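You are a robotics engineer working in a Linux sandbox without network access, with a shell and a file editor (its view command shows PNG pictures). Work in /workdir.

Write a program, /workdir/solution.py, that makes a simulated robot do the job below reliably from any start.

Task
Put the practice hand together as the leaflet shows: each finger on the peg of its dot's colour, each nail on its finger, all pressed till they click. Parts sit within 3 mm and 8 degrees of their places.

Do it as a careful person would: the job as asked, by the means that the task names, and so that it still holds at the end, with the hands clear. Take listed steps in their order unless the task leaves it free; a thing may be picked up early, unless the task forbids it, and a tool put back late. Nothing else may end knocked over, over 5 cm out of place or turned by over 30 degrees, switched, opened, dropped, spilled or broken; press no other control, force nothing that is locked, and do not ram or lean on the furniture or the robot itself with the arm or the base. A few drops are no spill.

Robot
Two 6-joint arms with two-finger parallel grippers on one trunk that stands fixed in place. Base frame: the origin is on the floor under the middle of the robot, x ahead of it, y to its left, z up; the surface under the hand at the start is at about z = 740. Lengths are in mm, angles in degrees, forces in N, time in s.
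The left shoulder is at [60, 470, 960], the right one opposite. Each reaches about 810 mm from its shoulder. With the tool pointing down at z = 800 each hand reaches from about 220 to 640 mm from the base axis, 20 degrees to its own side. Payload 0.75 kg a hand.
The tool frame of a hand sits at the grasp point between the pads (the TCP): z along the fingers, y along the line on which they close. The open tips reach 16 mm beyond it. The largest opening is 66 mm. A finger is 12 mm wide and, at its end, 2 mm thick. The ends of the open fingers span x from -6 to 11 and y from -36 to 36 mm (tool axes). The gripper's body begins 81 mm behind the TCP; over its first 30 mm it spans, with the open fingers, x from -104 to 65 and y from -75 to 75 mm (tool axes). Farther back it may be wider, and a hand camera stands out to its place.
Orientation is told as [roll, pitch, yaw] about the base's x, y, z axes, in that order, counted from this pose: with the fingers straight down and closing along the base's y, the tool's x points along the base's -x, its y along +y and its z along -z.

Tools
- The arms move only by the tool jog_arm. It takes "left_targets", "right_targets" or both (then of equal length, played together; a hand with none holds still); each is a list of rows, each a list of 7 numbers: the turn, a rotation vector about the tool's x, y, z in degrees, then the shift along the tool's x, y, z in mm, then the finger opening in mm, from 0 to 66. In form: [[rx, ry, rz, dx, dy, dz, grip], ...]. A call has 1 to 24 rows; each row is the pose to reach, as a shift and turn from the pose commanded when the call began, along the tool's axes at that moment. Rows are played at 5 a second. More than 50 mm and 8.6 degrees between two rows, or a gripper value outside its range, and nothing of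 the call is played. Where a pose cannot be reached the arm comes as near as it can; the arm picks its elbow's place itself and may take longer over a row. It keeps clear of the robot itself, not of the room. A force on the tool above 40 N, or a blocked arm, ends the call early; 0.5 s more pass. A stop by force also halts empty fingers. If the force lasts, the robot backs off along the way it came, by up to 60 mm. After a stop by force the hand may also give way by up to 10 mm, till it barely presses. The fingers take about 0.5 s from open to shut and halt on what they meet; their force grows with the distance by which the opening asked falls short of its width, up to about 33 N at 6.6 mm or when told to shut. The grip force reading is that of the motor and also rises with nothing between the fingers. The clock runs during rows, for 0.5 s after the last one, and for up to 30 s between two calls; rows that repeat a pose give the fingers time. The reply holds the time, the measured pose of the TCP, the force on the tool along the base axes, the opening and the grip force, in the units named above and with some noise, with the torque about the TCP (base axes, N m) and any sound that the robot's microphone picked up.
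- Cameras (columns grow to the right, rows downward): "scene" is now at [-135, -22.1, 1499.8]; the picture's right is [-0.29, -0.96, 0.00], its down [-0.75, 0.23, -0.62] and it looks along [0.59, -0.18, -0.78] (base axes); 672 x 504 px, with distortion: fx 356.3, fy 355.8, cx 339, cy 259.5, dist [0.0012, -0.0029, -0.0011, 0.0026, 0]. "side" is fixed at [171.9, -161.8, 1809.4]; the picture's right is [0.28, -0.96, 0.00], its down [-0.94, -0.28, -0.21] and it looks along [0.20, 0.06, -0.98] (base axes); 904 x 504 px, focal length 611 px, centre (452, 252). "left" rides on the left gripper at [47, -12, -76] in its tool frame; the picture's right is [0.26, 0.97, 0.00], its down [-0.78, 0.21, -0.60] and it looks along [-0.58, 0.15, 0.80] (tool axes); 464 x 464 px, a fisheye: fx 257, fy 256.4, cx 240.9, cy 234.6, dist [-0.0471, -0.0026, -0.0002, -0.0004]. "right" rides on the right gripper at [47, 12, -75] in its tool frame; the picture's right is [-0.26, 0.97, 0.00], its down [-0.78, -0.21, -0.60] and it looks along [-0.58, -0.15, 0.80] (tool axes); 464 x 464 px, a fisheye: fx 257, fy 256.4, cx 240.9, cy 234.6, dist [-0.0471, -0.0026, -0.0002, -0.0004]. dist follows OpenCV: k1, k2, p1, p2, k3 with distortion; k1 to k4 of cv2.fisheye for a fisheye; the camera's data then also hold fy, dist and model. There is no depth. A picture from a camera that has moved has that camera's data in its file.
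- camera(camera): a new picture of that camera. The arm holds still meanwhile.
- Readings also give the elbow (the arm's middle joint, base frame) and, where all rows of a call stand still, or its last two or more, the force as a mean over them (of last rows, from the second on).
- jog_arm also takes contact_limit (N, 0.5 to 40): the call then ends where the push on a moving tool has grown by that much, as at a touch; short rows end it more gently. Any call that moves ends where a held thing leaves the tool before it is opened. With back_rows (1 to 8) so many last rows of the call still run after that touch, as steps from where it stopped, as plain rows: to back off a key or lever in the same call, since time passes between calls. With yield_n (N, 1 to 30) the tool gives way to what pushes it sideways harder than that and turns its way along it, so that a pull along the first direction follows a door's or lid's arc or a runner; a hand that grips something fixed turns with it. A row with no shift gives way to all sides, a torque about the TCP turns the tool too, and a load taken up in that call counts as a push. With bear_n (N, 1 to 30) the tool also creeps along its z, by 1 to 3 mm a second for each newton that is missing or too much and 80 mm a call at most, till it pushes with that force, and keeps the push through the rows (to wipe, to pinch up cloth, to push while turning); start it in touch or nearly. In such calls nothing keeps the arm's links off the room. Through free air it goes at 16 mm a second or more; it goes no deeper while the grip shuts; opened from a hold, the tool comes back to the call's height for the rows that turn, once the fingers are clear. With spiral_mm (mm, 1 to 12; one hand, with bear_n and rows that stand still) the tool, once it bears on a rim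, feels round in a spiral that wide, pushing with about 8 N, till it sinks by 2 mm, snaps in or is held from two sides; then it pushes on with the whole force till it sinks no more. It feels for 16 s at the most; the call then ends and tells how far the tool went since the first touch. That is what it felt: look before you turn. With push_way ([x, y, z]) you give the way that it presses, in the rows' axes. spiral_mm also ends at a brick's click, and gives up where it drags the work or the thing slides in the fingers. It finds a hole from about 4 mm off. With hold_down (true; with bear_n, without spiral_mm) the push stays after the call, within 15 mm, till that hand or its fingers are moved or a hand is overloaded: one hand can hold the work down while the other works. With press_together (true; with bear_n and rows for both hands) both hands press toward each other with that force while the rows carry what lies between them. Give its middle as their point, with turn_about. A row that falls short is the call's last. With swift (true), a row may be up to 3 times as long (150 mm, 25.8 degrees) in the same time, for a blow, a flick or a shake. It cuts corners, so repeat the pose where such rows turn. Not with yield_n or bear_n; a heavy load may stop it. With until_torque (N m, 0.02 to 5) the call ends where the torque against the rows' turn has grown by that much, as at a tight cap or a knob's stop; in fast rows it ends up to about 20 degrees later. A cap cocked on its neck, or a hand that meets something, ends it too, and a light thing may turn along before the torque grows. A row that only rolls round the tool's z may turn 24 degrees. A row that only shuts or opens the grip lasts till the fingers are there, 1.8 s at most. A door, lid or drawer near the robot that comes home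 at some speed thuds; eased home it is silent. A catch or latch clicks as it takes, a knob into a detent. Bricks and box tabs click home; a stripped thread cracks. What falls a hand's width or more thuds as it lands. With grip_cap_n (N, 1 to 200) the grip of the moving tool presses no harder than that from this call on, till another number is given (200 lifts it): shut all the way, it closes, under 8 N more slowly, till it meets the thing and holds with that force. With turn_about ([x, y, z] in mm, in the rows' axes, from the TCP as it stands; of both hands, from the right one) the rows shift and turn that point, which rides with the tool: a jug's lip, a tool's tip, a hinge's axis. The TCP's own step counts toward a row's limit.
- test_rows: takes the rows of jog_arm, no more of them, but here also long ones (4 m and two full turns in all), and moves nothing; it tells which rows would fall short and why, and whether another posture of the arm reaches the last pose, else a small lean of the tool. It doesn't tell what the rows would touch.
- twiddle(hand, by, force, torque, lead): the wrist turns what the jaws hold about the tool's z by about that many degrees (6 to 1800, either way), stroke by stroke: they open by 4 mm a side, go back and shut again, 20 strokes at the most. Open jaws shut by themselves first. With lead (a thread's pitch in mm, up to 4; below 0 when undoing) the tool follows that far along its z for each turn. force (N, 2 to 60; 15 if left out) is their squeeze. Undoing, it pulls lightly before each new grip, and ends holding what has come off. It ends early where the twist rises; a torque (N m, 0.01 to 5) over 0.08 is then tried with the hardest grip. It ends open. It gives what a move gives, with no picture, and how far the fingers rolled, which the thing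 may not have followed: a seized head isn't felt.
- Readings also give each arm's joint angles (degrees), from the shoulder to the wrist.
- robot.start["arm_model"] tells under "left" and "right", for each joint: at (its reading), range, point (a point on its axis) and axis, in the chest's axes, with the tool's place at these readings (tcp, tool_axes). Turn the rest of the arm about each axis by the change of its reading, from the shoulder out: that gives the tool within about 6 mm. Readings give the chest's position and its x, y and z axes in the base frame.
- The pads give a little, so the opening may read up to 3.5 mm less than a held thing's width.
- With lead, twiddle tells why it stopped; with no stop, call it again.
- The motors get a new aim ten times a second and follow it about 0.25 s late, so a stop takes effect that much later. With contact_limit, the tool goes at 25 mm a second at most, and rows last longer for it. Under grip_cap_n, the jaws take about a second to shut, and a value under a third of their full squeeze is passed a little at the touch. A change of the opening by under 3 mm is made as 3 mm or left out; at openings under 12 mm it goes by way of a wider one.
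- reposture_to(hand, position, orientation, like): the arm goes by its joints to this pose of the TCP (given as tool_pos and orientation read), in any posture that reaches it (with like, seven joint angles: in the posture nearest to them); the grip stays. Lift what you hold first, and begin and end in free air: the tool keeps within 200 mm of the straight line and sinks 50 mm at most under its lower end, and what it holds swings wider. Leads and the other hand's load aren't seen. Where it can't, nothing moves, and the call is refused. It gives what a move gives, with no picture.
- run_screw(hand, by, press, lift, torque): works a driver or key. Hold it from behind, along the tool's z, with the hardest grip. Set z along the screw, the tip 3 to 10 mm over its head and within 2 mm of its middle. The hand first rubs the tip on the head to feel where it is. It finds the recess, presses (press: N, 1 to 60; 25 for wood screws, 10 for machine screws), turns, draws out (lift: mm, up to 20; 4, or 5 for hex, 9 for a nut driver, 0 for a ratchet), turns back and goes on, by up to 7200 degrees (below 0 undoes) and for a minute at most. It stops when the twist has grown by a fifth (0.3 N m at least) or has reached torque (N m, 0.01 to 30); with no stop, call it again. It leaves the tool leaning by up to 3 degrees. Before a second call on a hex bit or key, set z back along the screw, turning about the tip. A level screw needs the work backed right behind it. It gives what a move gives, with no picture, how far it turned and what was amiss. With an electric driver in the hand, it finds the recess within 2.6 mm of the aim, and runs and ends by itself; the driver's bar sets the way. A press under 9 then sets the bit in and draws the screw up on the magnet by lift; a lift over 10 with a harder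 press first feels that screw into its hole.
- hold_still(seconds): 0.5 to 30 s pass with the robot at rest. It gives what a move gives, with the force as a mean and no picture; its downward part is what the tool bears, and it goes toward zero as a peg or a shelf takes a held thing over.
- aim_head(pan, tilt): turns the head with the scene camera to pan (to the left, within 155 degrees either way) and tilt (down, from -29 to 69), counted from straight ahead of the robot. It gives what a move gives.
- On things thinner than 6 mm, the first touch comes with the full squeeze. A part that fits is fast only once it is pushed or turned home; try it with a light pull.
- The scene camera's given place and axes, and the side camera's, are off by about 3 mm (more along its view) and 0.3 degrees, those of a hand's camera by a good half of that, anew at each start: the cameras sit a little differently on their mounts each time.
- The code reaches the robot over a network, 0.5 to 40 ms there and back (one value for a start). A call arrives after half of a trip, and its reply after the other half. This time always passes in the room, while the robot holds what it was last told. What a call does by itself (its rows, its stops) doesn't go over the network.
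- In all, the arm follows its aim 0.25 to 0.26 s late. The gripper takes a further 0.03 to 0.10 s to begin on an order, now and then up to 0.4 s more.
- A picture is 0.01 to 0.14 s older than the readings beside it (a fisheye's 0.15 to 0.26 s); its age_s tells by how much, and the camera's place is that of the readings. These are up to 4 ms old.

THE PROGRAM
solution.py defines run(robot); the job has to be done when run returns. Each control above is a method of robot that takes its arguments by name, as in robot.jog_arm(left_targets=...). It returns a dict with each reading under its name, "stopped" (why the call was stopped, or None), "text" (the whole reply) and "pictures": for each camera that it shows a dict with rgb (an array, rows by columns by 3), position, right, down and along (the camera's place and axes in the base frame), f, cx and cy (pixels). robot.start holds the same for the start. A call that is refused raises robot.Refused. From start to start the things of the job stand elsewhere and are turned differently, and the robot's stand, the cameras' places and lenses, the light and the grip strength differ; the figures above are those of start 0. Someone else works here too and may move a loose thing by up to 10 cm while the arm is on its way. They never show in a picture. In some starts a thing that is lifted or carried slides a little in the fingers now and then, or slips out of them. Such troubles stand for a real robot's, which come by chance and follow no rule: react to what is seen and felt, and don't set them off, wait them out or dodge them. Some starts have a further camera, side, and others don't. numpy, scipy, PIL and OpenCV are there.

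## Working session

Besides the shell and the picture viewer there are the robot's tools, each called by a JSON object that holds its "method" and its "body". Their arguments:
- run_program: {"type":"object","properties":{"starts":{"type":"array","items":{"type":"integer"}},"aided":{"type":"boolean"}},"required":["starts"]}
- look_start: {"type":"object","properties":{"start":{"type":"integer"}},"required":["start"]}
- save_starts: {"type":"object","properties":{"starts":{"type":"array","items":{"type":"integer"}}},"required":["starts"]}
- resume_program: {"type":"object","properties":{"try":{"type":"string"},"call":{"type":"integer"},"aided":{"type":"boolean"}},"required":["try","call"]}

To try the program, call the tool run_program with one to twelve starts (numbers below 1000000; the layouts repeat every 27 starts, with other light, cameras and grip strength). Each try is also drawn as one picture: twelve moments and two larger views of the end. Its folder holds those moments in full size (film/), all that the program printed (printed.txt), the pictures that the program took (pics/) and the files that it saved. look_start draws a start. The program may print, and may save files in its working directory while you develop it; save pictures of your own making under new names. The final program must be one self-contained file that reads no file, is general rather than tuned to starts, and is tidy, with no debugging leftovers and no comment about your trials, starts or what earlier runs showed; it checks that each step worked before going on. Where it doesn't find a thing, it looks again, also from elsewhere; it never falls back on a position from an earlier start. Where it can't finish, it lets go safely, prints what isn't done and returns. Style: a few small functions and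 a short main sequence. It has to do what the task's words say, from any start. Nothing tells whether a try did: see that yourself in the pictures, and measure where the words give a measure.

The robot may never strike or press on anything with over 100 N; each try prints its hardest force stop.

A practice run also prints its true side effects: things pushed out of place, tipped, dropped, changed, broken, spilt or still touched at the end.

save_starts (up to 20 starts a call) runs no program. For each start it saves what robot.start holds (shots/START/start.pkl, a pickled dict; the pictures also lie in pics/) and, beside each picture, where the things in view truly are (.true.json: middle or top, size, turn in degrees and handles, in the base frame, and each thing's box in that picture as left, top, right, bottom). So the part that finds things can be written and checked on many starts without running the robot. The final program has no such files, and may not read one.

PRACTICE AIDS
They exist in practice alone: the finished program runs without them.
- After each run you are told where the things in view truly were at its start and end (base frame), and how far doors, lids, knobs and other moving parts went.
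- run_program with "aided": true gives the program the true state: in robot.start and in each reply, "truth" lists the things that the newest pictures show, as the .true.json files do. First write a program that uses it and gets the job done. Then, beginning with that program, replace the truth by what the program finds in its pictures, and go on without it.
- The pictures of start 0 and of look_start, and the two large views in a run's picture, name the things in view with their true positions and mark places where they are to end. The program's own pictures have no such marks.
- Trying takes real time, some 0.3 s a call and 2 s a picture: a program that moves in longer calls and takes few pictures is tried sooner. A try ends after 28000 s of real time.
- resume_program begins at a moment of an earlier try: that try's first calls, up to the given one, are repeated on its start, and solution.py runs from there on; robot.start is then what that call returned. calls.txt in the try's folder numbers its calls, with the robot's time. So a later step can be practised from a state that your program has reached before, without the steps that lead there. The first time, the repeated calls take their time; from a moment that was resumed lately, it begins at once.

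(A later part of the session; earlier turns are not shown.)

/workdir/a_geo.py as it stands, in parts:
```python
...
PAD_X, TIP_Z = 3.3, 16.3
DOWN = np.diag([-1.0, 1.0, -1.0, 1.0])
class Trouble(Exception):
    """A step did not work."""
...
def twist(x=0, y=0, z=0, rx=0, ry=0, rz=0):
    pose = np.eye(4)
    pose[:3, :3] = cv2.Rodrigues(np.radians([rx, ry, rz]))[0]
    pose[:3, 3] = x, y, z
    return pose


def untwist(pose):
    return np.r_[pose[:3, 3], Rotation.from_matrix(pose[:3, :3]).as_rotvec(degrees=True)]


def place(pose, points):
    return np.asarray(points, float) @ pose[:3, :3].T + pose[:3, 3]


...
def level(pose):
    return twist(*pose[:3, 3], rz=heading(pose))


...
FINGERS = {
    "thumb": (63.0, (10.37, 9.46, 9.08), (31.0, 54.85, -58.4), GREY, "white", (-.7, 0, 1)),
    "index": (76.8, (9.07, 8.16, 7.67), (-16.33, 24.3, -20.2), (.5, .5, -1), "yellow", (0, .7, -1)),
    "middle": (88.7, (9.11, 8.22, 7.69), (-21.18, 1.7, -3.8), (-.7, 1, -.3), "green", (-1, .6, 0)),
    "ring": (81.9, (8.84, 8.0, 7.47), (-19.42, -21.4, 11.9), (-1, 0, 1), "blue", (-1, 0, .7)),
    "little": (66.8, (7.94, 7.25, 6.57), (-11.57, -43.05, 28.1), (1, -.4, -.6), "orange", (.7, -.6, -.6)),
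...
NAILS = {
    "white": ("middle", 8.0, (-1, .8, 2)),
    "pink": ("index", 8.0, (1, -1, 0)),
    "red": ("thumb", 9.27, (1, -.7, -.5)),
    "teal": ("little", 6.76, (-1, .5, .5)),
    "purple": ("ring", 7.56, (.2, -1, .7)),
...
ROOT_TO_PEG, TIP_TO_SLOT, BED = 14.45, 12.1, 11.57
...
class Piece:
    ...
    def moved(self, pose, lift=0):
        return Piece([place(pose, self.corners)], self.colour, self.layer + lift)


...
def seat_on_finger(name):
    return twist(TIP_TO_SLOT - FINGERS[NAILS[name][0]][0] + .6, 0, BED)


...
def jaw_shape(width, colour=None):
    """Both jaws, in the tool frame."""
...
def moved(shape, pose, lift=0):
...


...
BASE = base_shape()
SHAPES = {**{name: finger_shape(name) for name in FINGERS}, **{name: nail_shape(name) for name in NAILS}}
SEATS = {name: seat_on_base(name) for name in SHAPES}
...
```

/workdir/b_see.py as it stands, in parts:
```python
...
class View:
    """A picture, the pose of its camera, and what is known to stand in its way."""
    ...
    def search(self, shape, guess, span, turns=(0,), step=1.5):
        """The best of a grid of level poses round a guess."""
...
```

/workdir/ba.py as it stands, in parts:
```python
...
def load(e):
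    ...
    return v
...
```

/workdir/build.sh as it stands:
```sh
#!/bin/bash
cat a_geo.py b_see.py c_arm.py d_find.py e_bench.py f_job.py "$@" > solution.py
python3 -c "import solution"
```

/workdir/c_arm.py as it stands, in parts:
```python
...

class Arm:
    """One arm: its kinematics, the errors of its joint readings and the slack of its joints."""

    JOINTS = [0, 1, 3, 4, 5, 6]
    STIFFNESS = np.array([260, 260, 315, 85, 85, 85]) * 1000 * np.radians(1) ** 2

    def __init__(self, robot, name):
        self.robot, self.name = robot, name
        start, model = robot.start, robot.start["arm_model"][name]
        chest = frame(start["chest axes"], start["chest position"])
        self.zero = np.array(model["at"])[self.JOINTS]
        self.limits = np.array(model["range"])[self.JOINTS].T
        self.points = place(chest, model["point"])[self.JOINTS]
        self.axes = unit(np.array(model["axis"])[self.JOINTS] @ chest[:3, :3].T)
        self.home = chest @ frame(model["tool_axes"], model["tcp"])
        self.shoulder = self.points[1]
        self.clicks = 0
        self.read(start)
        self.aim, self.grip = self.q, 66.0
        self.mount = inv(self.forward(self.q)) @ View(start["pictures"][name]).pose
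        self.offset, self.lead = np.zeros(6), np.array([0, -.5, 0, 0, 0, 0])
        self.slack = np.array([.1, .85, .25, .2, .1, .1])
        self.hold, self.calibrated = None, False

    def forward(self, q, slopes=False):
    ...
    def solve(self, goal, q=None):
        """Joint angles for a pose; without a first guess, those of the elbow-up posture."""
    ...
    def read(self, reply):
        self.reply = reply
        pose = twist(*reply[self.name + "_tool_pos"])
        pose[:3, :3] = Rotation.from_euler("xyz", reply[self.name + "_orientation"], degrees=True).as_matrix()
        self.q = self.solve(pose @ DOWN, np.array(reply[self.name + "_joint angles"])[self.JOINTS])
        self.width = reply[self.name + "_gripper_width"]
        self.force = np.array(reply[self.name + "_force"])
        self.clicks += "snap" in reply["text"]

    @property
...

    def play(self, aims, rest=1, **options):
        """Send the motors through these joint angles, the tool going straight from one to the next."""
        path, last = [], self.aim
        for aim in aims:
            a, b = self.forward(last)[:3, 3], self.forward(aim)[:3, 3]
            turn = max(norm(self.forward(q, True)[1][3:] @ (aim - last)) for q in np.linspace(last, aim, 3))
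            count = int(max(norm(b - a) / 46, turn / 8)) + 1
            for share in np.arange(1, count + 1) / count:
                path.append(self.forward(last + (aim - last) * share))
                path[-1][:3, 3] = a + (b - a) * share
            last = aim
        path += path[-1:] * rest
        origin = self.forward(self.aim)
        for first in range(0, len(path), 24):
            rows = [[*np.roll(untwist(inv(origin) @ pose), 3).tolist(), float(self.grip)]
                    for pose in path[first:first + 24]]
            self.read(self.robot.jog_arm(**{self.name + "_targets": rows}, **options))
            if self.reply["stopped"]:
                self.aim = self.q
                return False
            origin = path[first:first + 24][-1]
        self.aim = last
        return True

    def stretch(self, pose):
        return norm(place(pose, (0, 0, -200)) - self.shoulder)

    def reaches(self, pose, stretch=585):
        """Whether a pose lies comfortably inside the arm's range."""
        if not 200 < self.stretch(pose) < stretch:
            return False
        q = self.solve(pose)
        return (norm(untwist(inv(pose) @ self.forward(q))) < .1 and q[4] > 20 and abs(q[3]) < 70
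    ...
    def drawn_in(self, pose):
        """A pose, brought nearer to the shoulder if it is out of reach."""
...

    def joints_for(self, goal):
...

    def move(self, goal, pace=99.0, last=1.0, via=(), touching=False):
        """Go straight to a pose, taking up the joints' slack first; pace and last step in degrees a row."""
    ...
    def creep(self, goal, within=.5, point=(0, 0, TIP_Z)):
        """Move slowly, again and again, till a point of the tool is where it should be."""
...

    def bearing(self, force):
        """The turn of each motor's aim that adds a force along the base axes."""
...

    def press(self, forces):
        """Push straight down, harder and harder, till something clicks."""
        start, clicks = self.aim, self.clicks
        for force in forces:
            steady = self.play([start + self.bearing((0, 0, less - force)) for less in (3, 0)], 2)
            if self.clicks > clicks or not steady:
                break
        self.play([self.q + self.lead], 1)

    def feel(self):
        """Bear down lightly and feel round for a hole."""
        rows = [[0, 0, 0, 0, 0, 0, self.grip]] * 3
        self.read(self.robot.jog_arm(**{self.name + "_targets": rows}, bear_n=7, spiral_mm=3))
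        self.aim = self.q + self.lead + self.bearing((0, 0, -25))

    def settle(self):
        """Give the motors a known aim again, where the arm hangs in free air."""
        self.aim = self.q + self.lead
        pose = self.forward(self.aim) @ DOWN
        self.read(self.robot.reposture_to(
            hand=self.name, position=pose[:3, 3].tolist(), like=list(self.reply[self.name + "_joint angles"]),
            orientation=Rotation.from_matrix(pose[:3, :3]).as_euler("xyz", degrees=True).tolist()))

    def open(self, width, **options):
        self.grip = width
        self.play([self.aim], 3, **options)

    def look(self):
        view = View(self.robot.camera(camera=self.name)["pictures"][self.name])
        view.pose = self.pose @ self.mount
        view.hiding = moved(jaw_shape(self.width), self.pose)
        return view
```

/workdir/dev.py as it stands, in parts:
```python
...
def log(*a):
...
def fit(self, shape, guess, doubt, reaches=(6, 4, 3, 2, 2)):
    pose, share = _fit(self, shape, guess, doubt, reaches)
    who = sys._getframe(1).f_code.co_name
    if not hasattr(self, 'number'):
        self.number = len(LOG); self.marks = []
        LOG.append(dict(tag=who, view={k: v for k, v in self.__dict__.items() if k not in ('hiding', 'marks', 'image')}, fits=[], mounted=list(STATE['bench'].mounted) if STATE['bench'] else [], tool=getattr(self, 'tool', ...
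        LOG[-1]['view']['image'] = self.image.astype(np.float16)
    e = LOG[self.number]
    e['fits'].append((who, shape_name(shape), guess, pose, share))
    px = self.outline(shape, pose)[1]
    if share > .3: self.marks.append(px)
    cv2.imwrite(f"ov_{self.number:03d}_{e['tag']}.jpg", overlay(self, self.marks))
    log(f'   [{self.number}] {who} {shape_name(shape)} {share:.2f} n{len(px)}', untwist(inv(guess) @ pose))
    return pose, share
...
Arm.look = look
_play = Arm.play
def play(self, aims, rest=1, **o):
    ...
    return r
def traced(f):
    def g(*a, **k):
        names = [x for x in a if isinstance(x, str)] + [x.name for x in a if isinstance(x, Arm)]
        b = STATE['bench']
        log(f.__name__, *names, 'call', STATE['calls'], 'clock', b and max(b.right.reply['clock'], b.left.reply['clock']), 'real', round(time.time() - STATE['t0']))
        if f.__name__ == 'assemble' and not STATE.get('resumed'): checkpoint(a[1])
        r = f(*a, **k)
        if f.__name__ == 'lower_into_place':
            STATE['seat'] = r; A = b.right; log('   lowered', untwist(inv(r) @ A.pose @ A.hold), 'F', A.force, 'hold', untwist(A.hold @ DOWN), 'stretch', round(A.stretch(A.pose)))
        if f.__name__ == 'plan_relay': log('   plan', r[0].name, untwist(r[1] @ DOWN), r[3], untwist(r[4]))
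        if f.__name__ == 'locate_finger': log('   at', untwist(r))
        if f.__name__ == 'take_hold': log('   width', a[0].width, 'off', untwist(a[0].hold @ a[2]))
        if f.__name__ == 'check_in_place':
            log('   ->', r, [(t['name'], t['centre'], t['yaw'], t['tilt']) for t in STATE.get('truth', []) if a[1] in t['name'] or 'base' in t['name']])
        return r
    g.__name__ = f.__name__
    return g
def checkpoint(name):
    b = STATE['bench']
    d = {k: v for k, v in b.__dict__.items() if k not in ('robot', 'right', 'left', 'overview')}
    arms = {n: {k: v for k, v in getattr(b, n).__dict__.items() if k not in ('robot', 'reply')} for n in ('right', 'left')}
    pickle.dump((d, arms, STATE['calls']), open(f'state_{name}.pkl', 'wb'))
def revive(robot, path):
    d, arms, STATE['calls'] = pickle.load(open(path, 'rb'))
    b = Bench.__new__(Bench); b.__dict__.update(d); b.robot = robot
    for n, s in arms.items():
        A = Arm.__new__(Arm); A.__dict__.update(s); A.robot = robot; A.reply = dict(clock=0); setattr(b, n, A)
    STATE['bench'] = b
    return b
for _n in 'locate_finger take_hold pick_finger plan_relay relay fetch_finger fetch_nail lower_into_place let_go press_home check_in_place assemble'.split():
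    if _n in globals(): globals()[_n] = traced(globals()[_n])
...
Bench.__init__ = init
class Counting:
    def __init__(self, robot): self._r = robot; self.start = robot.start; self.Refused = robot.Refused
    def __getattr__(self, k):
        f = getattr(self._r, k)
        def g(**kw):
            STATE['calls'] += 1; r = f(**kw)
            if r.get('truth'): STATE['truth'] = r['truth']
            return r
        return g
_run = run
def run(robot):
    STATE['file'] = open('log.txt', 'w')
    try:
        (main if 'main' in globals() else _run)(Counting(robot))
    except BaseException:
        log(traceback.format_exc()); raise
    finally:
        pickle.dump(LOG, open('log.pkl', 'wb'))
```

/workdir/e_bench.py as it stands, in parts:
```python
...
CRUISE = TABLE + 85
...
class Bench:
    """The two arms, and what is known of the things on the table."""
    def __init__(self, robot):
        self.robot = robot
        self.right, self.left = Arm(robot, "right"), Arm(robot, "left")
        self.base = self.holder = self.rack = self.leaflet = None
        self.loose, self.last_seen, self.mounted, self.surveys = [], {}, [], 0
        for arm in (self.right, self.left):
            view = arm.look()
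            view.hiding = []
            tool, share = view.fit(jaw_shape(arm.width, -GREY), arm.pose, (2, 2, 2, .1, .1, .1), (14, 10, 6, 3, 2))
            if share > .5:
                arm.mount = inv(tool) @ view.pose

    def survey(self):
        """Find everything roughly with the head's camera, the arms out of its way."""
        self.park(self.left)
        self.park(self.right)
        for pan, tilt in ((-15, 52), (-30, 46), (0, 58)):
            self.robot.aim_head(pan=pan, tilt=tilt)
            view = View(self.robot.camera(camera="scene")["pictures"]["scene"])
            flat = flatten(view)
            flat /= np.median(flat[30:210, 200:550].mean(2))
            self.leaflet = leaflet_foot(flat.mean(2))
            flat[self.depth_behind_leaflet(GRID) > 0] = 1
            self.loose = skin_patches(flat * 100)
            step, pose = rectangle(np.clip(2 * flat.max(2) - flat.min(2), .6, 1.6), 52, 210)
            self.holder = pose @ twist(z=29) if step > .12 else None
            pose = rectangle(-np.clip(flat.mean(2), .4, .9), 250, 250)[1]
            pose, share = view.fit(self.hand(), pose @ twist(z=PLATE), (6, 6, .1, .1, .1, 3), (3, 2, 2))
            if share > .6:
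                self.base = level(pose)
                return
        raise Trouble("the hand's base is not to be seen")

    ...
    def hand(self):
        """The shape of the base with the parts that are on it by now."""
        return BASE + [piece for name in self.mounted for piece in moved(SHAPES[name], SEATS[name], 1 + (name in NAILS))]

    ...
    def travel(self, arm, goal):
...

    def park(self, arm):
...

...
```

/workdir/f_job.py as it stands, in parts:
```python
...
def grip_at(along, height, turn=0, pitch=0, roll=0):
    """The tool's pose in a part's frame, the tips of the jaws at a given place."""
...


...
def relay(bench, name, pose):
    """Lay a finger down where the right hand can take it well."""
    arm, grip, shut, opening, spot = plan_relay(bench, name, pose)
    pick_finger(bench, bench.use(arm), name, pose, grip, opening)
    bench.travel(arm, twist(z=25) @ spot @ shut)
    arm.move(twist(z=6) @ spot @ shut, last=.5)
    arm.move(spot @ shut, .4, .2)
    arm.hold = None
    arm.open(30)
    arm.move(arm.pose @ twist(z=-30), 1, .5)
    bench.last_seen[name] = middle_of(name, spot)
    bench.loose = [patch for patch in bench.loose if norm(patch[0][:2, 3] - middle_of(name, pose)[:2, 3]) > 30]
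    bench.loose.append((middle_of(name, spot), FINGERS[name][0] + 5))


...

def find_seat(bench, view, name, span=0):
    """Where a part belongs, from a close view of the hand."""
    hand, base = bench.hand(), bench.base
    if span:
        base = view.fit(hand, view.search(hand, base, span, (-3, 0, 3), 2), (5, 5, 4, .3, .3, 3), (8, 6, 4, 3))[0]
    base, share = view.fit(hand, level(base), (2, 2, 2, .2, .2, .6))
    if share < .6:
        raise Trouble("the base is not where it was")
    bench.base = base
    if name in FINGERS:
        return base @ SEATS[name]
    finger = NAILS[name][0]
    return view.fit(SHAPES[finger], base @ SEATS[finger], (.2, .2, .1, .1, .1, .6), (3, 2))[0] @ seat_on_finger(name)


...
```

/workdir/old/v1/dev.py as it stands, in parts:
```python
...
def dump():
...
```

```bash
cd /workdir && python3 - <<'E'
s=open('a_geo.py').read()
s=s.replace("FINGERS[NAILS[name][0]][0] + .6, 0, BED)","FINGERS[NAILS[name][0]][0] - .45, 0, BED + .2)")
open('a_geo.py','w').write(s)

s=open('c_arm.py').read()
s=s.replace('''class Arm:
''','''class Link:
    """The robot's controls. It counts the parts heard to click in, less those heard to come loose."""

    def __init__(self, robot):
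        self.robot, self.start, self.clicks = robot, robot.start, 0

    def call(self, control, **arguments):
        try:
            reply = getattr(self.robot, control)(**arguments)
        except self.robot.Refused as refusal:
            raise Trouble("refused: %s" % refusal)
        sounds = " ".join(line for line in reply["text"].splitlines() if line.startswith("heard"))
        self.clicks += sounds.count("snap") - sounds.count("pop")
        return reply

    def picture(self, camera):
        return View(self.call("camera", camera=camera)["pictures"][camera])


class Arm:
''',1)
s=s.replace('''    def __init__(self, robot, name):
        self.robot, self.name = robot, name
        start, model = robot.start, robot.start["arm_model"][name]''','''    def __init__(self, link, name):
        self.link, self.name = link, name
        start, model = link.start, link.start["arm_model"][name]''')
s=s.replace('''        self.clicks = 0
        self.read(start)''','''        self.read(start)''')
s=s.replace('''        self.clicks += "snap" in reply["text"]
''','')
a=s.index("        origin = self.forward(self.aim)");b=s.index("    def stretch")
s=s[:a]+'''        for first in range(0, len(path), 24):
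            poses, origin = path[first:first + 24], inv(self.forward(self.aim))
            if not self.jog([np.roll(untwist(origin @ pose), 3) for pose in poses]):
                return False
            self.aim = self.solve(poses[-1], self.q)
        return True

    def jog(self, rows, **options):
        """Play rows; whether they ran to their end."""
        targets = [[*map(float, row), float(self.grip)] for row in rows]
        self.read(self.link.call("jog_arm", **{self.name + "_targets": targets}, **options))
        if self.reply["stopped"]:
            self.aim = self.q
        if self.hold is not None and self.width < 9:
            self.hold = None
            raise Trouble("the part slipped out of the jaws")
        return not self.reply["stopped"]

'''+s[b:]
s=s.replace("def play(self, aims, rest=1, **options):","def play(self, aims, rest=1):")
a=s.index("    def press(self")
s=s[:a]+'''    def press(self, forces):
        """Push straight down, harder and harder, till something clicks."""
        start, clicks = self.aim, self.link.clicks
        for force in forces:
            steady = self.play([start + self.bearing((0, 0, less - force)) for less in (3, 0)], 2)
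            if self.link.clicks > clicks or not steady:
                break
        self.play([self.q + self.lead])

    def feel(self):
        """Bear down lightly and feel round for a hole."""
        if self.jog(np.zeros((3, 6)), bear_n=7, spiral_mm=3):
            self.relax()

    def relax(self):
        """Aim the motors at where the arm is."""
        pose = self.forward(self.q + self.lead) @ DOWN
        turn = Rotation.from_matrix(pose[:3, :3]).as_euler("xyz", degrees=True)
        aim = self.q + self.lead
        self.read(self.link.call("reposture_to", hand=self.name, position=pose[:3, 3].tolist(),
                                 orientation=turn.tolist(), like=list(self.reply[self.name + "_joint angles"])))
        self.aim = aim

    def rise(self, height):
        self.move(twist(z=height) @ self.pose, .6, .2, touching=True)

    def open(self, width):
        self.grip = width
        if not self.jog(np.zeros((4, 6))):
            raise Trouble("the jaws met something")

    def look(self):
        view = self.link.picture(self.name)
        view.pose = self.pose @ self.mount
        view.hiding = moved(jaw_shape(self.width), self.pose)
        return view


'''
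open('c_arm.py','w').write(s)

s=open('e_bench.py').read()
s=s.replace('''        self.robot = robot
        self.right, self.left = Arm(robot, "right"), Arm(robot, "left")''','''        self.link = Link(robot)
        self.right, self.left = Arm(self.link, "right"), Arm(self.link, "left")''')
s=s.replace("self.loose, self.last_seen, self.mounted, self.surveys = [], {}, [], 0","self.loose, self.last_seen, self.mounted = [], {}, {}")
s=s.replace('''            self.robot.aim_head(pan=pan, tilt=tilt)
            view = View(self.robot.camera(camera="scene")["pictures"]["scene"])''','''            self.link.call("aim_head", pan=pan, tilt=tilt)
            view = self.link.picture("scene")''')
s=s.replace('''        return BASE + [piece for name in self.mounted for piece in moved(SHAPES[name], SEATS[name], 1 + (name in NAILS))]''','''        return BASE + [piece for name, pose in self.mounted.items()
                       for piece in moved(SHAPES[name], pose, 1 + (name in NAILS))]

    def seat(self, name):
        """Where a part belongs; a nail's place follows its finger, which has some play on its peg."""
        if name in FINGERS:
            return self.base @ SEATS[name]
        return self.base @ self.mounted[NAILS[name][0]] @ seat_on_finger(name)''')
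open('e_bench.py','w').write(s)

s=open('f_job.py').read()
s=s.replace("    arm.move(arm.pose @ twist(z=-30), 1, .5)","    arm.move(arm.pose @ twist(z=-30), 1, .5)")
a=s.index("def find_seat")
s=s[:a]+'''def find_hand(bench, view, span=0):
    """Correct the base's pose from a close view."""
    hand, base = bench.hand(), bench.base
    if span:
        base = view.fit(hand, view.search(hand, base, span, (-3, 0, 3), 2), (5, 5, 4, .3, .3, 3), (8, 6, 4, 3))[0]
    base, share = view.fit(hand, level(base), (2, 2, 2, .2, .2, .6))
    if share < .6:
        raise Trouble("the base is not where it was")
    bench.base = base


def find_play(bench, view, finger):
    """Note how far a finger is turned on its peg."""
    peg = twist(-ROOT_TO_PEG)
    pose, share = view.fit(moved(SHAPES[finger], inv(peg)), bench.base @ bench.mounted[finger] @ peg,
                           (.3, .3, .1, .1, .1, 1.5), (6, 4, 3, 2))
    if share > .55:
        slot = place(inv(bench.seat(finger) @ peg) @ pose, (ROOT_TO_PEG + TIP_TO_SLOT - FINGERS[finger][0], 0, 0))
        bench.mounted[finger] = SEATS[finger] @ peg @ twist(rz=np.degrees(slot[1] / slot[0])) @ inv(peg)


def sight(bench, name, span=0):
    """Look at the held part and at its seat: the part's shift and turn from there."""
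    arm = bench.right
    view = arm.look()
    doubt = (3, .7, 1.5, 1.5, 3, 1) if name in FINGERS else (3, 1, .6, 1, 3, 1)
    pose, share = view.fit(SHAPES[name], arm.pose @ arm.hold, doubt, (10, 6, 4, 3, 2, 2))
    if share < .55:
        raise Trouble("the part is not where it was in the jaws")
    arm.hold = inv(arm.pose) @ pose
    view.hiding += moved(SHAPES[name], pose, 3)
    find_hand(bench, view, span)
    if name in NAILS:
        find_play(bench, view, NAILS[name][0])
    return untwist(inv(bench.seat(name)) @ pose)


def lower_into_place(bench, name):
    """Bring the held part over its seat by sight, then lower it till its peg or tab is well in."""
    arm = bench.right
    hover, steps, inside = (6.5, (4.5, 2.5, 1), 2.6) if name in FINGERS else (9.5, (6, 3.5, 1), 4.2)

    def tool(height):
        return twist(z=height) @ bench.seat(name) @ inv(arm.hold)

    def gap():
        return arm.pose[2, 3] - tool(0)[2, 3]

    bench.travel(arm, arm.drawn_in(tool(42)))
    sight(bench, name, 14)
    arm.move(arm.drawn_in(tool(24)), last=.3)
    sight(bench, name)
    arm.creep(tool(hover + 4), 1)
    sight(bench, name)
    for _ in range(12):
        arm.creep(tool(hover), .4)
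        miss = sight(bench, name)
        if norm(miss[:2]) < 1 and abs(miss[5]) < 1:
            for height in steps:
                if gap() < height + 4.5:
                    arm.move(tool(height), .3, .15, touching=True)
            if gap() > inside:
                arm.press([6]) if name in FINGERS else arm.feel()
            miss = sight(bench, name)
            if miss[2] < inside and norm(miss[:2]) < 2.5:
                return
            arm.rise(hover + 1 - miss[2])
    raise Trouble("the part does not go into its seat")


def let_go(arm, name):
    arm.hold = None
    arm.open(arm.width + 4.5)
    arm.move(twist(z=20 if name in FINGERS else 12) @ arm.pose, .6, .3)


def press_home(bench, name):
    """Press on a part with the tips of the shut jaws."""
    arm = bench.right
    tool = bench.seat(name) @ (grip_at(-ROOT_TO_PEG, 17.5) if name in FINGERS else grip_at(-1, 4))
    arm.open(0)
    arm.creep(twist(z=4) @ tool, .8)
    arm.move(tool, .3, .15, touching=True)
    arm.press(range(8, 50, 6))
    arm.rise(8)


def is_in_place(bench, name):
    """Look down on a part's seat, and note the part as mounted if it is there."""
    arm = bench.right
    arm.grip = 50
    bench.mounted.pop(name, None)
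    over = arm.drawn_in(bench.seat(name) @ grip_at(-25, 40))
    bench.travel(arm, over) if norm(over[:2, 3] - arm.pose[:2, 3]) > 45 else arm.move(over)
    view = arm.look()
    jaws = view.hiding
    view.hiding = jaws + moved(SHAPES[name], bench.seat(name), 3)
    find_hand(bench, view, 6)
    if name in NAILS:
        find_play(bench, view, NAILS[name][0])
    view.hiding = jaws
    pose, share = view.fit(SHAPES[name], bench.seat(name), (2, 2, 1, 1, 1, 3))
    miss = untwist(inv(bench.seat(name)) @ pose)
    if share < .55 or norm(miss[:3]) > 2.8 or norm(miss[3:]) > 7:
        return False
    bench.mounted[name] = inv(bench.base) @ bench.seat(name)
    if name in FINGERS:
        find_play(bench, view, name)
    return True


def click_home(bench, name):
    """Press till a click has been heard for each part; one that came loose meanwhile is pressed again."""
    others = sorted(bench.mounted, key=lambda other: (other in NAILS, other != NAILS.get(name, [name])[0]))
    for part in [name] + [other for other in others if other != name] + [name]:
        if bench.link.clicks >= len(bench.mounted):
            return True
        if is_in_place(bench, part):
            press_home(bench, part)
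    return bench.link.clicks >= len(bench.mounted)


def back_off(bench):
    for arm in (bench.right, bench.left):
        if arm.pose[2, 3] < CRUISE:
            arm.relax()
            arm.play([arm.joints_for(arm.drawn_in(twist(z=30) @ arm.pose)) + arm.lead])


def assemble(bench, name):
    arm, released = bench.right, False
    for attempt in range(7):
        try:
            if attempt:
                back_off(bench)
            if attempt or name in FINGERS or name == next(iter(NAILS)):
                bench.survey()
            if not released:
                if arm.hold is None:
                    (fetch_finger if name in FINGERS else fetch_nail)(bench, name)
                lower_into_place(bench, name)
                released = True
                let_go(arm, name)
                if bench.link.clicks <= len(bench.mounted):
                    press_home(bench, name)
            if is_in_place(bench, name):
                return click_home(bench, name)
            released = False
        except Trouble as trouble:
            print("%s: %s" % (name, trouble))
    return False


def run(robot):
    bench = Bench(robot)
    for name in SHAPES:
        if not assemble(bench, name):
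            print("not done:", name)
            break
    bench.park(bench.right)


'''
open('f_job.py','w').write(s)

s=open('dev.py').read()
a=s.index("_play = Arm.play");b=s.index("def traced")
s=s[:a]+'''_call = Link.call
def call(self, control, **kw):
    r = _call(self, control, **kw)
    STATE['calls'] += 1; STATE['clock'] = r.get('clock', STATE.get('clock'))
    if r.get('truth'): STATE['truth'] = r['truth']
    f = sys._getframe(1); chain = []
    while f and len(chain) < 5: chain.append(f.f_code.co_name); f = f.f_back
    extra = [l for l in r['text'].split('\\n') if not l.startswith(('left_', 'right_', 'chest', 'head ', 'clock', 'right joints', 'left joints', 'stops so')) and l.strip() and 'picture' not in l]
    if extra and control != 'camera' or 'heard' in r['text'] or 'press' in chain or 'feel' in chain:
        n = 'left' if 'left_targets' in kw else 'right'
        log('      ', STATE['calls'], [c for c in chain if c not in ('jog', 'play', 'g')][:2], r.get(n + '_tool_pos'), 'F', r.get(n + '_force'), 'w', r.get(n + '_gripper_width'), [e[:100] for e in extra] or '')
    return r
Link.call = call
_sight = sight
def sight(*a):
    r = _sight(*a); log('      miss', r, 'hold', untwist(inv(a[0].right.hold) @ DOWN @ twist(-PAD_X, 0, -TIP_Z))); return r
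_terr = Trouble.__init__
def terr(self, *a): _terr(self, *a); log('TROUBLE', *a, 'call', STATE['calls'])
Trouble.__init__ = terr
'''+s[b:]
s=s.replace("b and max(b.right.reply['clock'], b.left.reply['clock'])","STATE.get('clock')")
a=s.index("        if f.__name__ == 'lower_into_place'");b=s.index("        if f.__name__ == 'plan_relay'")
s=s[:a]+s[b:]
s=s.replace("'check_in_place'","'is_in_place'").replace("press_home check_in_place assemble","press_home is_in_place assemble")
s=s.replace("log('   ->', r, [","log('   ->', r, 'clicks', b.link.clicks, 'of', len(b.mounted), [")
a=s.index("def checkpoint");b=s.index("for _n in")
s=s[:a]+'''def checkpoint(name):
    b = STATE['bench']
    d = {k: v for k, v in b.__dict__.items() if k not in ('link', 'right', 'left')}
    arms = {n: {k: v for k, v in getattr(b, n).__dict__.items() if k not in ('link', 'reply')} for n in ('right', 'left')}
    pickle.dump((d, arms, STATE['calls'], b.link.clicks), open(f'state_{name}.pkl', 'wb'))
def revive(robot, path):
    d, arms, STATE['calls'], clicks = pickle.load(open(path, 'rb'))
    b = Bench.__new__(Bench); b.__dict__.update(d); b.link = Link(robot); b.link.clicks = clicks
    for n, s in arms.items():
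        A = Arm.__new__(Arm); A.__dict__.update(s); A.link = b.link; A.reply = robot.start; setattr(b, n, A)
    STATE['bench'] = b
    return b
'''+s[b:]
a=s.index("class Counting");b=s.index("_run = run")
s=s[:a]+s[b:]
s=s.replace("(Counting(robot))","(robot)").replace("mounted=list(STATE['bench'].mounted) if STATE['bench'] else []","mounted=dict(STATE['bench'].mounted) if STATE['bench'] else {}")
s=s.replace("LOG[-1]['view']['image'] = self.image.astype(np.float16)","LOG[-1]['view']['image'] = np.clip(self.image.round(), 0, 255).astype(np.uint8)")
open('dev.py','w').write(s)
E
./build.sh dev.py; df -h /workdir | tail -1; du -sh runs
```

```text
/dev/vda        252G  3.9G   78G   5% /
2.0G	runs
```

{"method": "run_program", "body": {"starts": [100,101,102,103,104,105,106,107], "aided": true}}

```text
start 100: the program ran to its end; ended at 1173 s after 646 calls; force stops 0; side effects: none; picture: runs/029_start100/film.png
truly, at the start (base frame, mm): practice thumb middle [472.0, 159.0, 748.0], turned 173.0 degrees; red false nail middle [338.0, -531.0, 768.0], turned -7.0 degrees; practice index finger middle [380.0, 279.0, 748.0], turned 109.0 degrees; pink false nail middle [288.0, -423.0, 768.0], turned -45.0 degrees; practice middle finger middle [323.0, 110.0, 748.0], turned -169.0 degrees; white false nail middle [320.0, -496.0, 768.0], turned -61.0 degrees; practice ring finger middle [275.0, 244.0, 748.0], turned 174.0 degrees; purple false nail middle [354.0, -568.0, 768.0], turned -77.0 degrees; practice little finger middle [408.0, 60.0, 748.0], turned 97.0 degrees; teal false nail middle [304.0, -459.0, 768.0], turned -93.0 degrees; practice hand base middle [420.0, -200.0, 766.0], turned -90.0 degrees
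truly, at the end (base frame, mm): practice thumb middle [436.0, -120.0, 762.0], turned -90.0 degrees; red false nail middle [423.0, -97.0, 764.0], turned -89.0 degrees; practice index finger middle [369.0, -163.0, 762.0], turned -90.0 degrees; pink false nail middle [338.0, -152.0, 764.0], turned -89.0 degrees; practice middle finger middle [356.0, -195.0, 762.0], turned -90.0 degrees; white false nail middle [316.0, -192.0, 764.0], turned -90.0 degrees; practice ring finger middle [362.0, -229.0, 762.0], turned -90.0 degrees; purple false nail middle [326.0, -237.0, 764.0], turned -89.0 degrees; practice little finger middle [381.0, -258.0, 762.0], turned -90.0 degrees; teal false nail middle [355.0, -271.0, 764.0], turned -91.0 degrees; nail holder middle [326.0, -493.0, 755.0], turned -66.0 degrees

start 101: the program ran to its end; ended at 1068 s after 599 calls; force stops 0; side effects: none; picture: runs/029_start101/film.png
truly, at the start (base frame, mm): practice thumb middle [460.0, -86.0, 748.0], turned 177.0 degrees; red false nail middle [340.0, -659.0, 768.0], turned -21.0 degrees; practice index finger middle [449.0, 27.0, 748.0], turned 85.0 degrees; pink false nail middle [317.0, -542.0, 768.0], turned -59.0 degrees; practice middle finger middle [366.0, -156.0, 748.0], turned 98.0 degrees; white false nail middle [332.0, -621.0, 768.0], turned -75.0 degrees; practice ring finger middle [283.0, -78.0, 748.0], turned 69.0 degrees; purple false nail middle [347.0, -699.0, 768.0], turned -91.0 degrees; practice little finger middle [229.0, 83.0, 748.0], turned -130.0 degrees; teal false nail middle [325.0, -581.0, 768.0], turned -107.0 degrees; practice hand base middle [420.0, -350.0, 766.0], turned -90.0 degrees; practice hand leaflet middle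 [703.0, -367.0, 873.0], turned -77.0 degrees; nail holder middle [337.0, -620.0, 755.0], turned -79.0 degrees
truly, at the end (base frame, mm): practice thumb middle [437.0, -270.0, 762.0], turned -91.0 degrees; red false nail middle [423.0, -247.0, 764.0], turned -90.0 degrees; practice index finger middle [370.0, -313.0, 762.0], turned -91.0 degrees; pink false nail middle [338.0, -301.0, 764.0], turned -91.0 degrees; practice middle finger middle [356.0, -346.0, 762.0], turned -89.0 degrees; white false nail middle [316.0, -344.0, 764.0], turned -89.0 degrees; practice ring finger middle [362.0, -379.0, 762.0], turned -90.0 degrees; purple false nail middle [326.0, -386.0, 764.0], turned -92.0 degrees; practice little finger middle [381.0, -408.0, 762.0], turned -89.0 degrees; teal false nail middle [355.0, -422.0, 764.0], turned -90.0 degrees; nail holder middle [339.0, -618.0, 755.0], turned -80.0 degrees
pink: the part is not where it was in the jaws

start 102: the program ran to its end; ended at 1128 s after 617 calls; force stops 0; side effects: none; picture: runs/029_start102/film.png
truly, at the start (base frame, mm): practice thumb middle [394.0, 53.0, 748.0], turned 93.0 degrees; red false nail middle [490.0, -493.0, 768.0], turned -6.0 degrees; practice index finger middle [523.0, 39.0, 748.0], turned -24.0 degrees; pink false nail middle [438.0, -387.0, 768.0], turned -44.0 degrees; practice middle finger middle [247.0, 11.0, 748.0], turned -168.0 degrees; white false nail middle [472.0, -459.0, 768.0], turned -60.0 degrees; practice ring finger middle [257.0, 291.0, 748.0], turned 6.0 degrees; purple false nail middle [507.0, -530.0, 768.0], turned -76.0 degrees; practice little finger middle [338.0, 228.0, 748.0], turned 98.0 degrees; teal false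 nail middle [455.0, -422.0, 768.0], turned -92.0 degrees; practice hand base middle [420.0, -150.0, 766.0], turned -90.0 degrees
truly, at the end (base frame, mm): practice thumb middle [436.0, -70.0, 762.0], turned -90.0 degrees; red false nail middle [423.0, -47.0, 764.0], turned -91.0 degrees; practice index finger middle [369.0, -114.0, 762.0], turned -90.0 degrees; pink false nail middle [337.0, -102.0, 764.0], turned -91.0 degrees; practice middle finger middle [356.0, -146.0, 762.0], turned -90.0 degrees; white false nail middle [316.0, -142.0, 764.0], turned -90.0 degrees; practice ring finger middle [362.0, -179.0, 762.0], turned -90.0 degrees; purple false nail middle [326.0, -186.0, 764.0], turned -93.0 degrees; practice little finger middle [381.0, -208.0, 762.0], turned -90.0 degrees; teal false nail middle [355.0, -221.0, 764.0], turned -93.0 degrees

start 103: the program ran to its end; ended at 1040 s after 606 calls; force stops 0; side effects: none; picture: runs/029_start103/film.png
truly, at the start (base frame, mm): practice thumb middle [421.0, 68.0, 748.0], turned 127.0 degrees; red false nail middle [356.0, -550.0, 768.0], turned -31.0 degrees; practice index finger middle [582.0, 136.0, 748.0], turned 31.0 degrees; pink false nail middle [353.0, -432.0, 768.0], turned -69.0 degrees; practice middle finger middle [433.0, -62.0, 748.0], turned -25.0 degrees; white false nail middle [354.0, -511.0, 768.0], turned -85.0 degrees; practice ring finger middle [318.0, 204.0, 748.0], turned -164.0 degrees; purple false nail middle [356.0, -590.0, 768.0], turned -101.0 degrees; practice little finger middle [560.0, -12.0, 748.0], turned 57.0 degrees; teal false nail middle [354.0, -470.0, 768.0], turned -117.0 degrees; practice hand base middle [520.0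, -250.0, 766.0], turned -90.0 degrees
truly, at the end (base frame, mm): practice thumb middle [536.0, -170.0, 762.0], turned -90.0 degrees; red false nail middle [523.0, -147.0, 764.0], turned -90.0 degrees; practice index finger middle [469.0, -213.0, 762.0], turned -90.0 degrees; pink false nail middle [437.0, -202.0, 764.0], turned -88.0 degrees; practice middle finger middle [456.0, -246.0, 762.0], turned -90.0 degrees; white false nail middle [416.0, -243.0, 764.0], turned -90.0 degrees; practice ring finger middle [462.0, -279.0, 762.0], turned -90.0 degrees; purple false nail middle [426.0, -286.0, 764.0], turned -90.0 degrees; practice little finger middle [481.0, -308.0, 762.0], turned -89.0 degrees; teal false nail middle [455.0, -321.0, 764.0], turned -88.0 degrees; nail holder middle [362.0, -511.0, 755.0], turned -90.0 degrees
thumb: the thumb finger is not where it was
thumb: the thumb finger is not where it was

start 104: the program ran to its end; ended at 1103 s after 617 calls; force stops 0; side effects: none; picture: runs/029_start104/film.png
truly, at the start (base frame, mm): practice thumb middle [346.0, 91.0, 748.0], turned 27.0 degrees; red false nail middle [462.0, -561.0, 768.0], turned -54.0 degrees; practice index finger middle [460.0, 68.0, 748.0], turned -169.0 degrees; pink false nail middle [505.0, -450.0, 768.0], turned -92.0 degrees; practice middle finger middle [345.0, -44.0, 748.0], turned -85.0 degrees; white false nail middle [476.0, -524.0, 768.0], turned -108.0 degrees; practice ring finger middle [241.0, 107.0, 748.0], turned 19.0 degrees; purple false nail middle [447.0, -598.0, 768.0], turned -124.0 degrees; practice little finger middle [513.0, -38.0, 748.0], turned 29.0 degrees; teal false nail middle [491.0, -487.0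, 768.0], turned -140.0 degrees; practice hand base middle [420.0, -250.0, 766.0], turned -90.0 degrees; practice hand leaflet middle [720.0, -129.0, 873.0], turned -73.0 degrees
truly, at the end (base frame, mm): practice thumb middle [436.0, -170.0, 762.0], turned -90.0 degrees; red false nail middle [422.0, -147.0, 764.0], turned -89.0 degrees; practice index finger middle [369.0, -213.0, 762.0], turned -90.0 degrees; pink false nail middle [337.0, -202.0, 764.0], turned -89.0 degrees; practice middle finger middle [356.0, -246.0, 762.0], turned -90.0 degrees; white false nail middle [316.0, -243.0, 764.0], turned -91.0 degrees; practice ring finger middle [362.0, -278.0, 762.0], turned -91.0 degrees; purple false nail middle [326.0, -285.0, 764.0], turned -92.0 degrees; practice little finger middle [380.0, -307.0, 762.0], turned -91.0 degrees; teal false nail middle [355.0, -320.0, 764.0], turned -90.0 degrees; nail holder middle [478.0, -524.0, 755.0], turned -112.0 degrees
index: the index finger is not where it was

start 105: the program ran to its end; ended at 1032 s after 600 calls; force stops 0; side effects: none; picture: runs/029_start105/film.png
truly, at the start (base frame, mm): practice thumb middle [448.0, 36.0, 748.0], turned 153.0 degrees; red false nail middle [529.0, -646.0, 768.0], turned -41.0 degrees; practice index finger middle [408.0, -84.0, 748.0], turned -155.0 degrees; pink false nail middle [547.0, -529.0, 768.0], turned -79.0 degrees; practice middle finger middle [289.0, -94.0, 748.0], turned -89.0 degrees; white false nail middle [534.0, -607.0, 768.0], turned -95.0 degrees; practice ring finger middle [453.0, 197.0, 748.0], turned -82.0 degrees; purple false nail middle [522.0, -686.0, 768.0], turned -111.0 degrees; practice little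 finger middle [532.0, -53.0, 748.0], turned -61.0 degrees; teal false nail middle [541.0, -567.0, 768.0], turned -127.0 degrees; practice hand base middle [470.0, -300.0, 766.0], turned -90.0 degrees; practice hand leaflet middle [773.0, -270.0, 873.0], turned -74.0 degrees
truly, at the end (base frame, mm): practice thumb middle [486.0, -220.0, 762.0], turned -90.0 degrees; red false nail middle [472.0, -197.0, 764.0], turned -89.0 degrees; practice index finger middle [419.0, -263.0, 762.0], turned -90.0 degrees; pink false nail middle [388.0, -251.0, 764.0], turned -90.0 degrees; practice middle finger middle [406.0, -296.0, 762.0], turned -90.0 degrees; white false nail middle [366.0, -293.0, 764.0], turned -91.0 degrees; practice ring finger middle [412.0, -329.0, 762.0], turned -90.0 degrees; purple false nail middle [376.0, -336.0, 764.0], turned -90.0 degrees; practice little finger middle [431.0, -358.0, 762.0], turned -90.0 degrees; teal false nail middle [405.0, -371.0, 764.0], turned -90.0 degrees; nail holder middle [535.0, -607.0, 755.0], turned -99.0 degrees
ring: the ring finger is not where it was

start 106: the program ran to its end; ended at 1068 s after 605 calls; force stops 0; side effects: none; picture: runs/029_start106/film.png
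truly, at the start (base frame, mm): practice thumb middle [361.0, 114.0, 748.0], turned -112.0 degrees; red false nail middle [491.0, -655.0, 768.0], turned -34.0 degrees; practice index finger middle [483.0, 194.0, 748.0], turned 117.0 degrees; pink false nail middle [493.0, -536.0, 768.0], turned -72.0 degrees; practice middle finger middle [326.0, -109.0, 748.0], turned 139.0 degrees; white false nail middle [491.0, -616.0, 768.0], turned -88.0 degrees; practice ring finger middle [421.0, 12.0, 748.0], turned 138.0 degrees; purple false nail middle [489.0, -695.0, 768.0], turned -104.0 degrees; practice little finger middle [472.0, -85.0, 748.0], turned 7.0 degrees; teal false nail middle [492.0, -575.0, 768.0], turned -120.0 degrees; practice hand base middle [470.0, -300.0, 766.0], turned -90.0 degrees
truly, at the end (base frame, mm): practice thumb middle [486.0, -220.0, 762.0], turned -90.0 degrees; red false nail middle [473.0, -197.0, 764.0], turned -91.0 degrees; practice index finger middle [420.0, -263.0, 762.0], turned -90.0 degrees; pink false nail middle [388.0, -252.0, 764.0], turned -91.0 degrees; practice middle finger middle [406.0, -296.0, 762.0], turned -90.0 degrees; white false nail middle [366.0, -293.0, 764.0], turned -90.0 degrees; practice ring finger middle [412.0, -329.0, 762.0], turned -90.0 degrees; purple false nail middle [376.0, -336.0, 764.0], turned -91.0 degrees; practice little finger middle [431.0, -357.0, 762.0], turned -90.0 degrees; teal false nail middle [405.0, -371.0, 764.0], turned -90.0 degrees; nail holder middle [493.0, -614.0, 755.0], turned -92.0 degrees

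start 107: the program ran to its end; ended at 1095 s after 608 calls; force stops 0; side effects: none; picture: runs/029_start107/film.png
truly, at the start (base frame, mm): practice thumb middle [340.0, 16.0, 748.0], turned -170.0 degrees; red false nail middle [366.0, -534.0, 768.0], turned -2.0 degrees; practice index finger middle [309.0, 187.0, 748.0], turned -37.0 degrees; pink false nail middle [306.0, -431.0, 768.0], turned -40.0 degrees; practice middle finger middle [258.0, 39.0, 748.0], turned -10.0 degrees; white false nail middle [346.0, -500.0, 768.0], turned -56.0 degrees; practice ring finger middle [424.0, 281.0, 748.0], turned -71.0 degrees; purple false nail middle [386.0, -569.0, 768.0], turned -72.0 degrees; practice little finger middle [501.0, 28.0, 748.0], turned -169.0 degrees; teal false nail middle [326.0, -465.0, 768.0], turned -88.0 degrees; practice hand base middle [470.0, -200.0, 766.0], turned -90.0 degrees
truly, at the end (base frame, mm): practice thumb middle [486.0, -120.0, 762.0], turned -90.0 degrees; red false nail middle [472.0, -97.0, 764.0], turned -90.0 degrees; practice index finger middle [419.0, -163.0, 762.0], turned -90.0 degrees; pink false nail middle [387.0, -152.0, 764.0], turned -89.0 degrees; practice middle finger middle [406.0, -196.0, 762.0], turned -89.0 degrees; white false nail middle [366.0, -194.0, 764.0], turned -89.0 degrees; practice ring finger middle [412.0, -229.0, 762.0], turned -90.0 degrees; purple false nail middle [376.0, -236.0, 764.0], turned -92.0 degrees; practice little finger middle [431.0, -258.0, 762.0], turned -90.0 degrees; teal false nail middle [405.0, -271.0, 764.0], turned -91.0 degrees; nail holder middle [350.0, -495.0, 755.0], turned -61.0 degrees
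```

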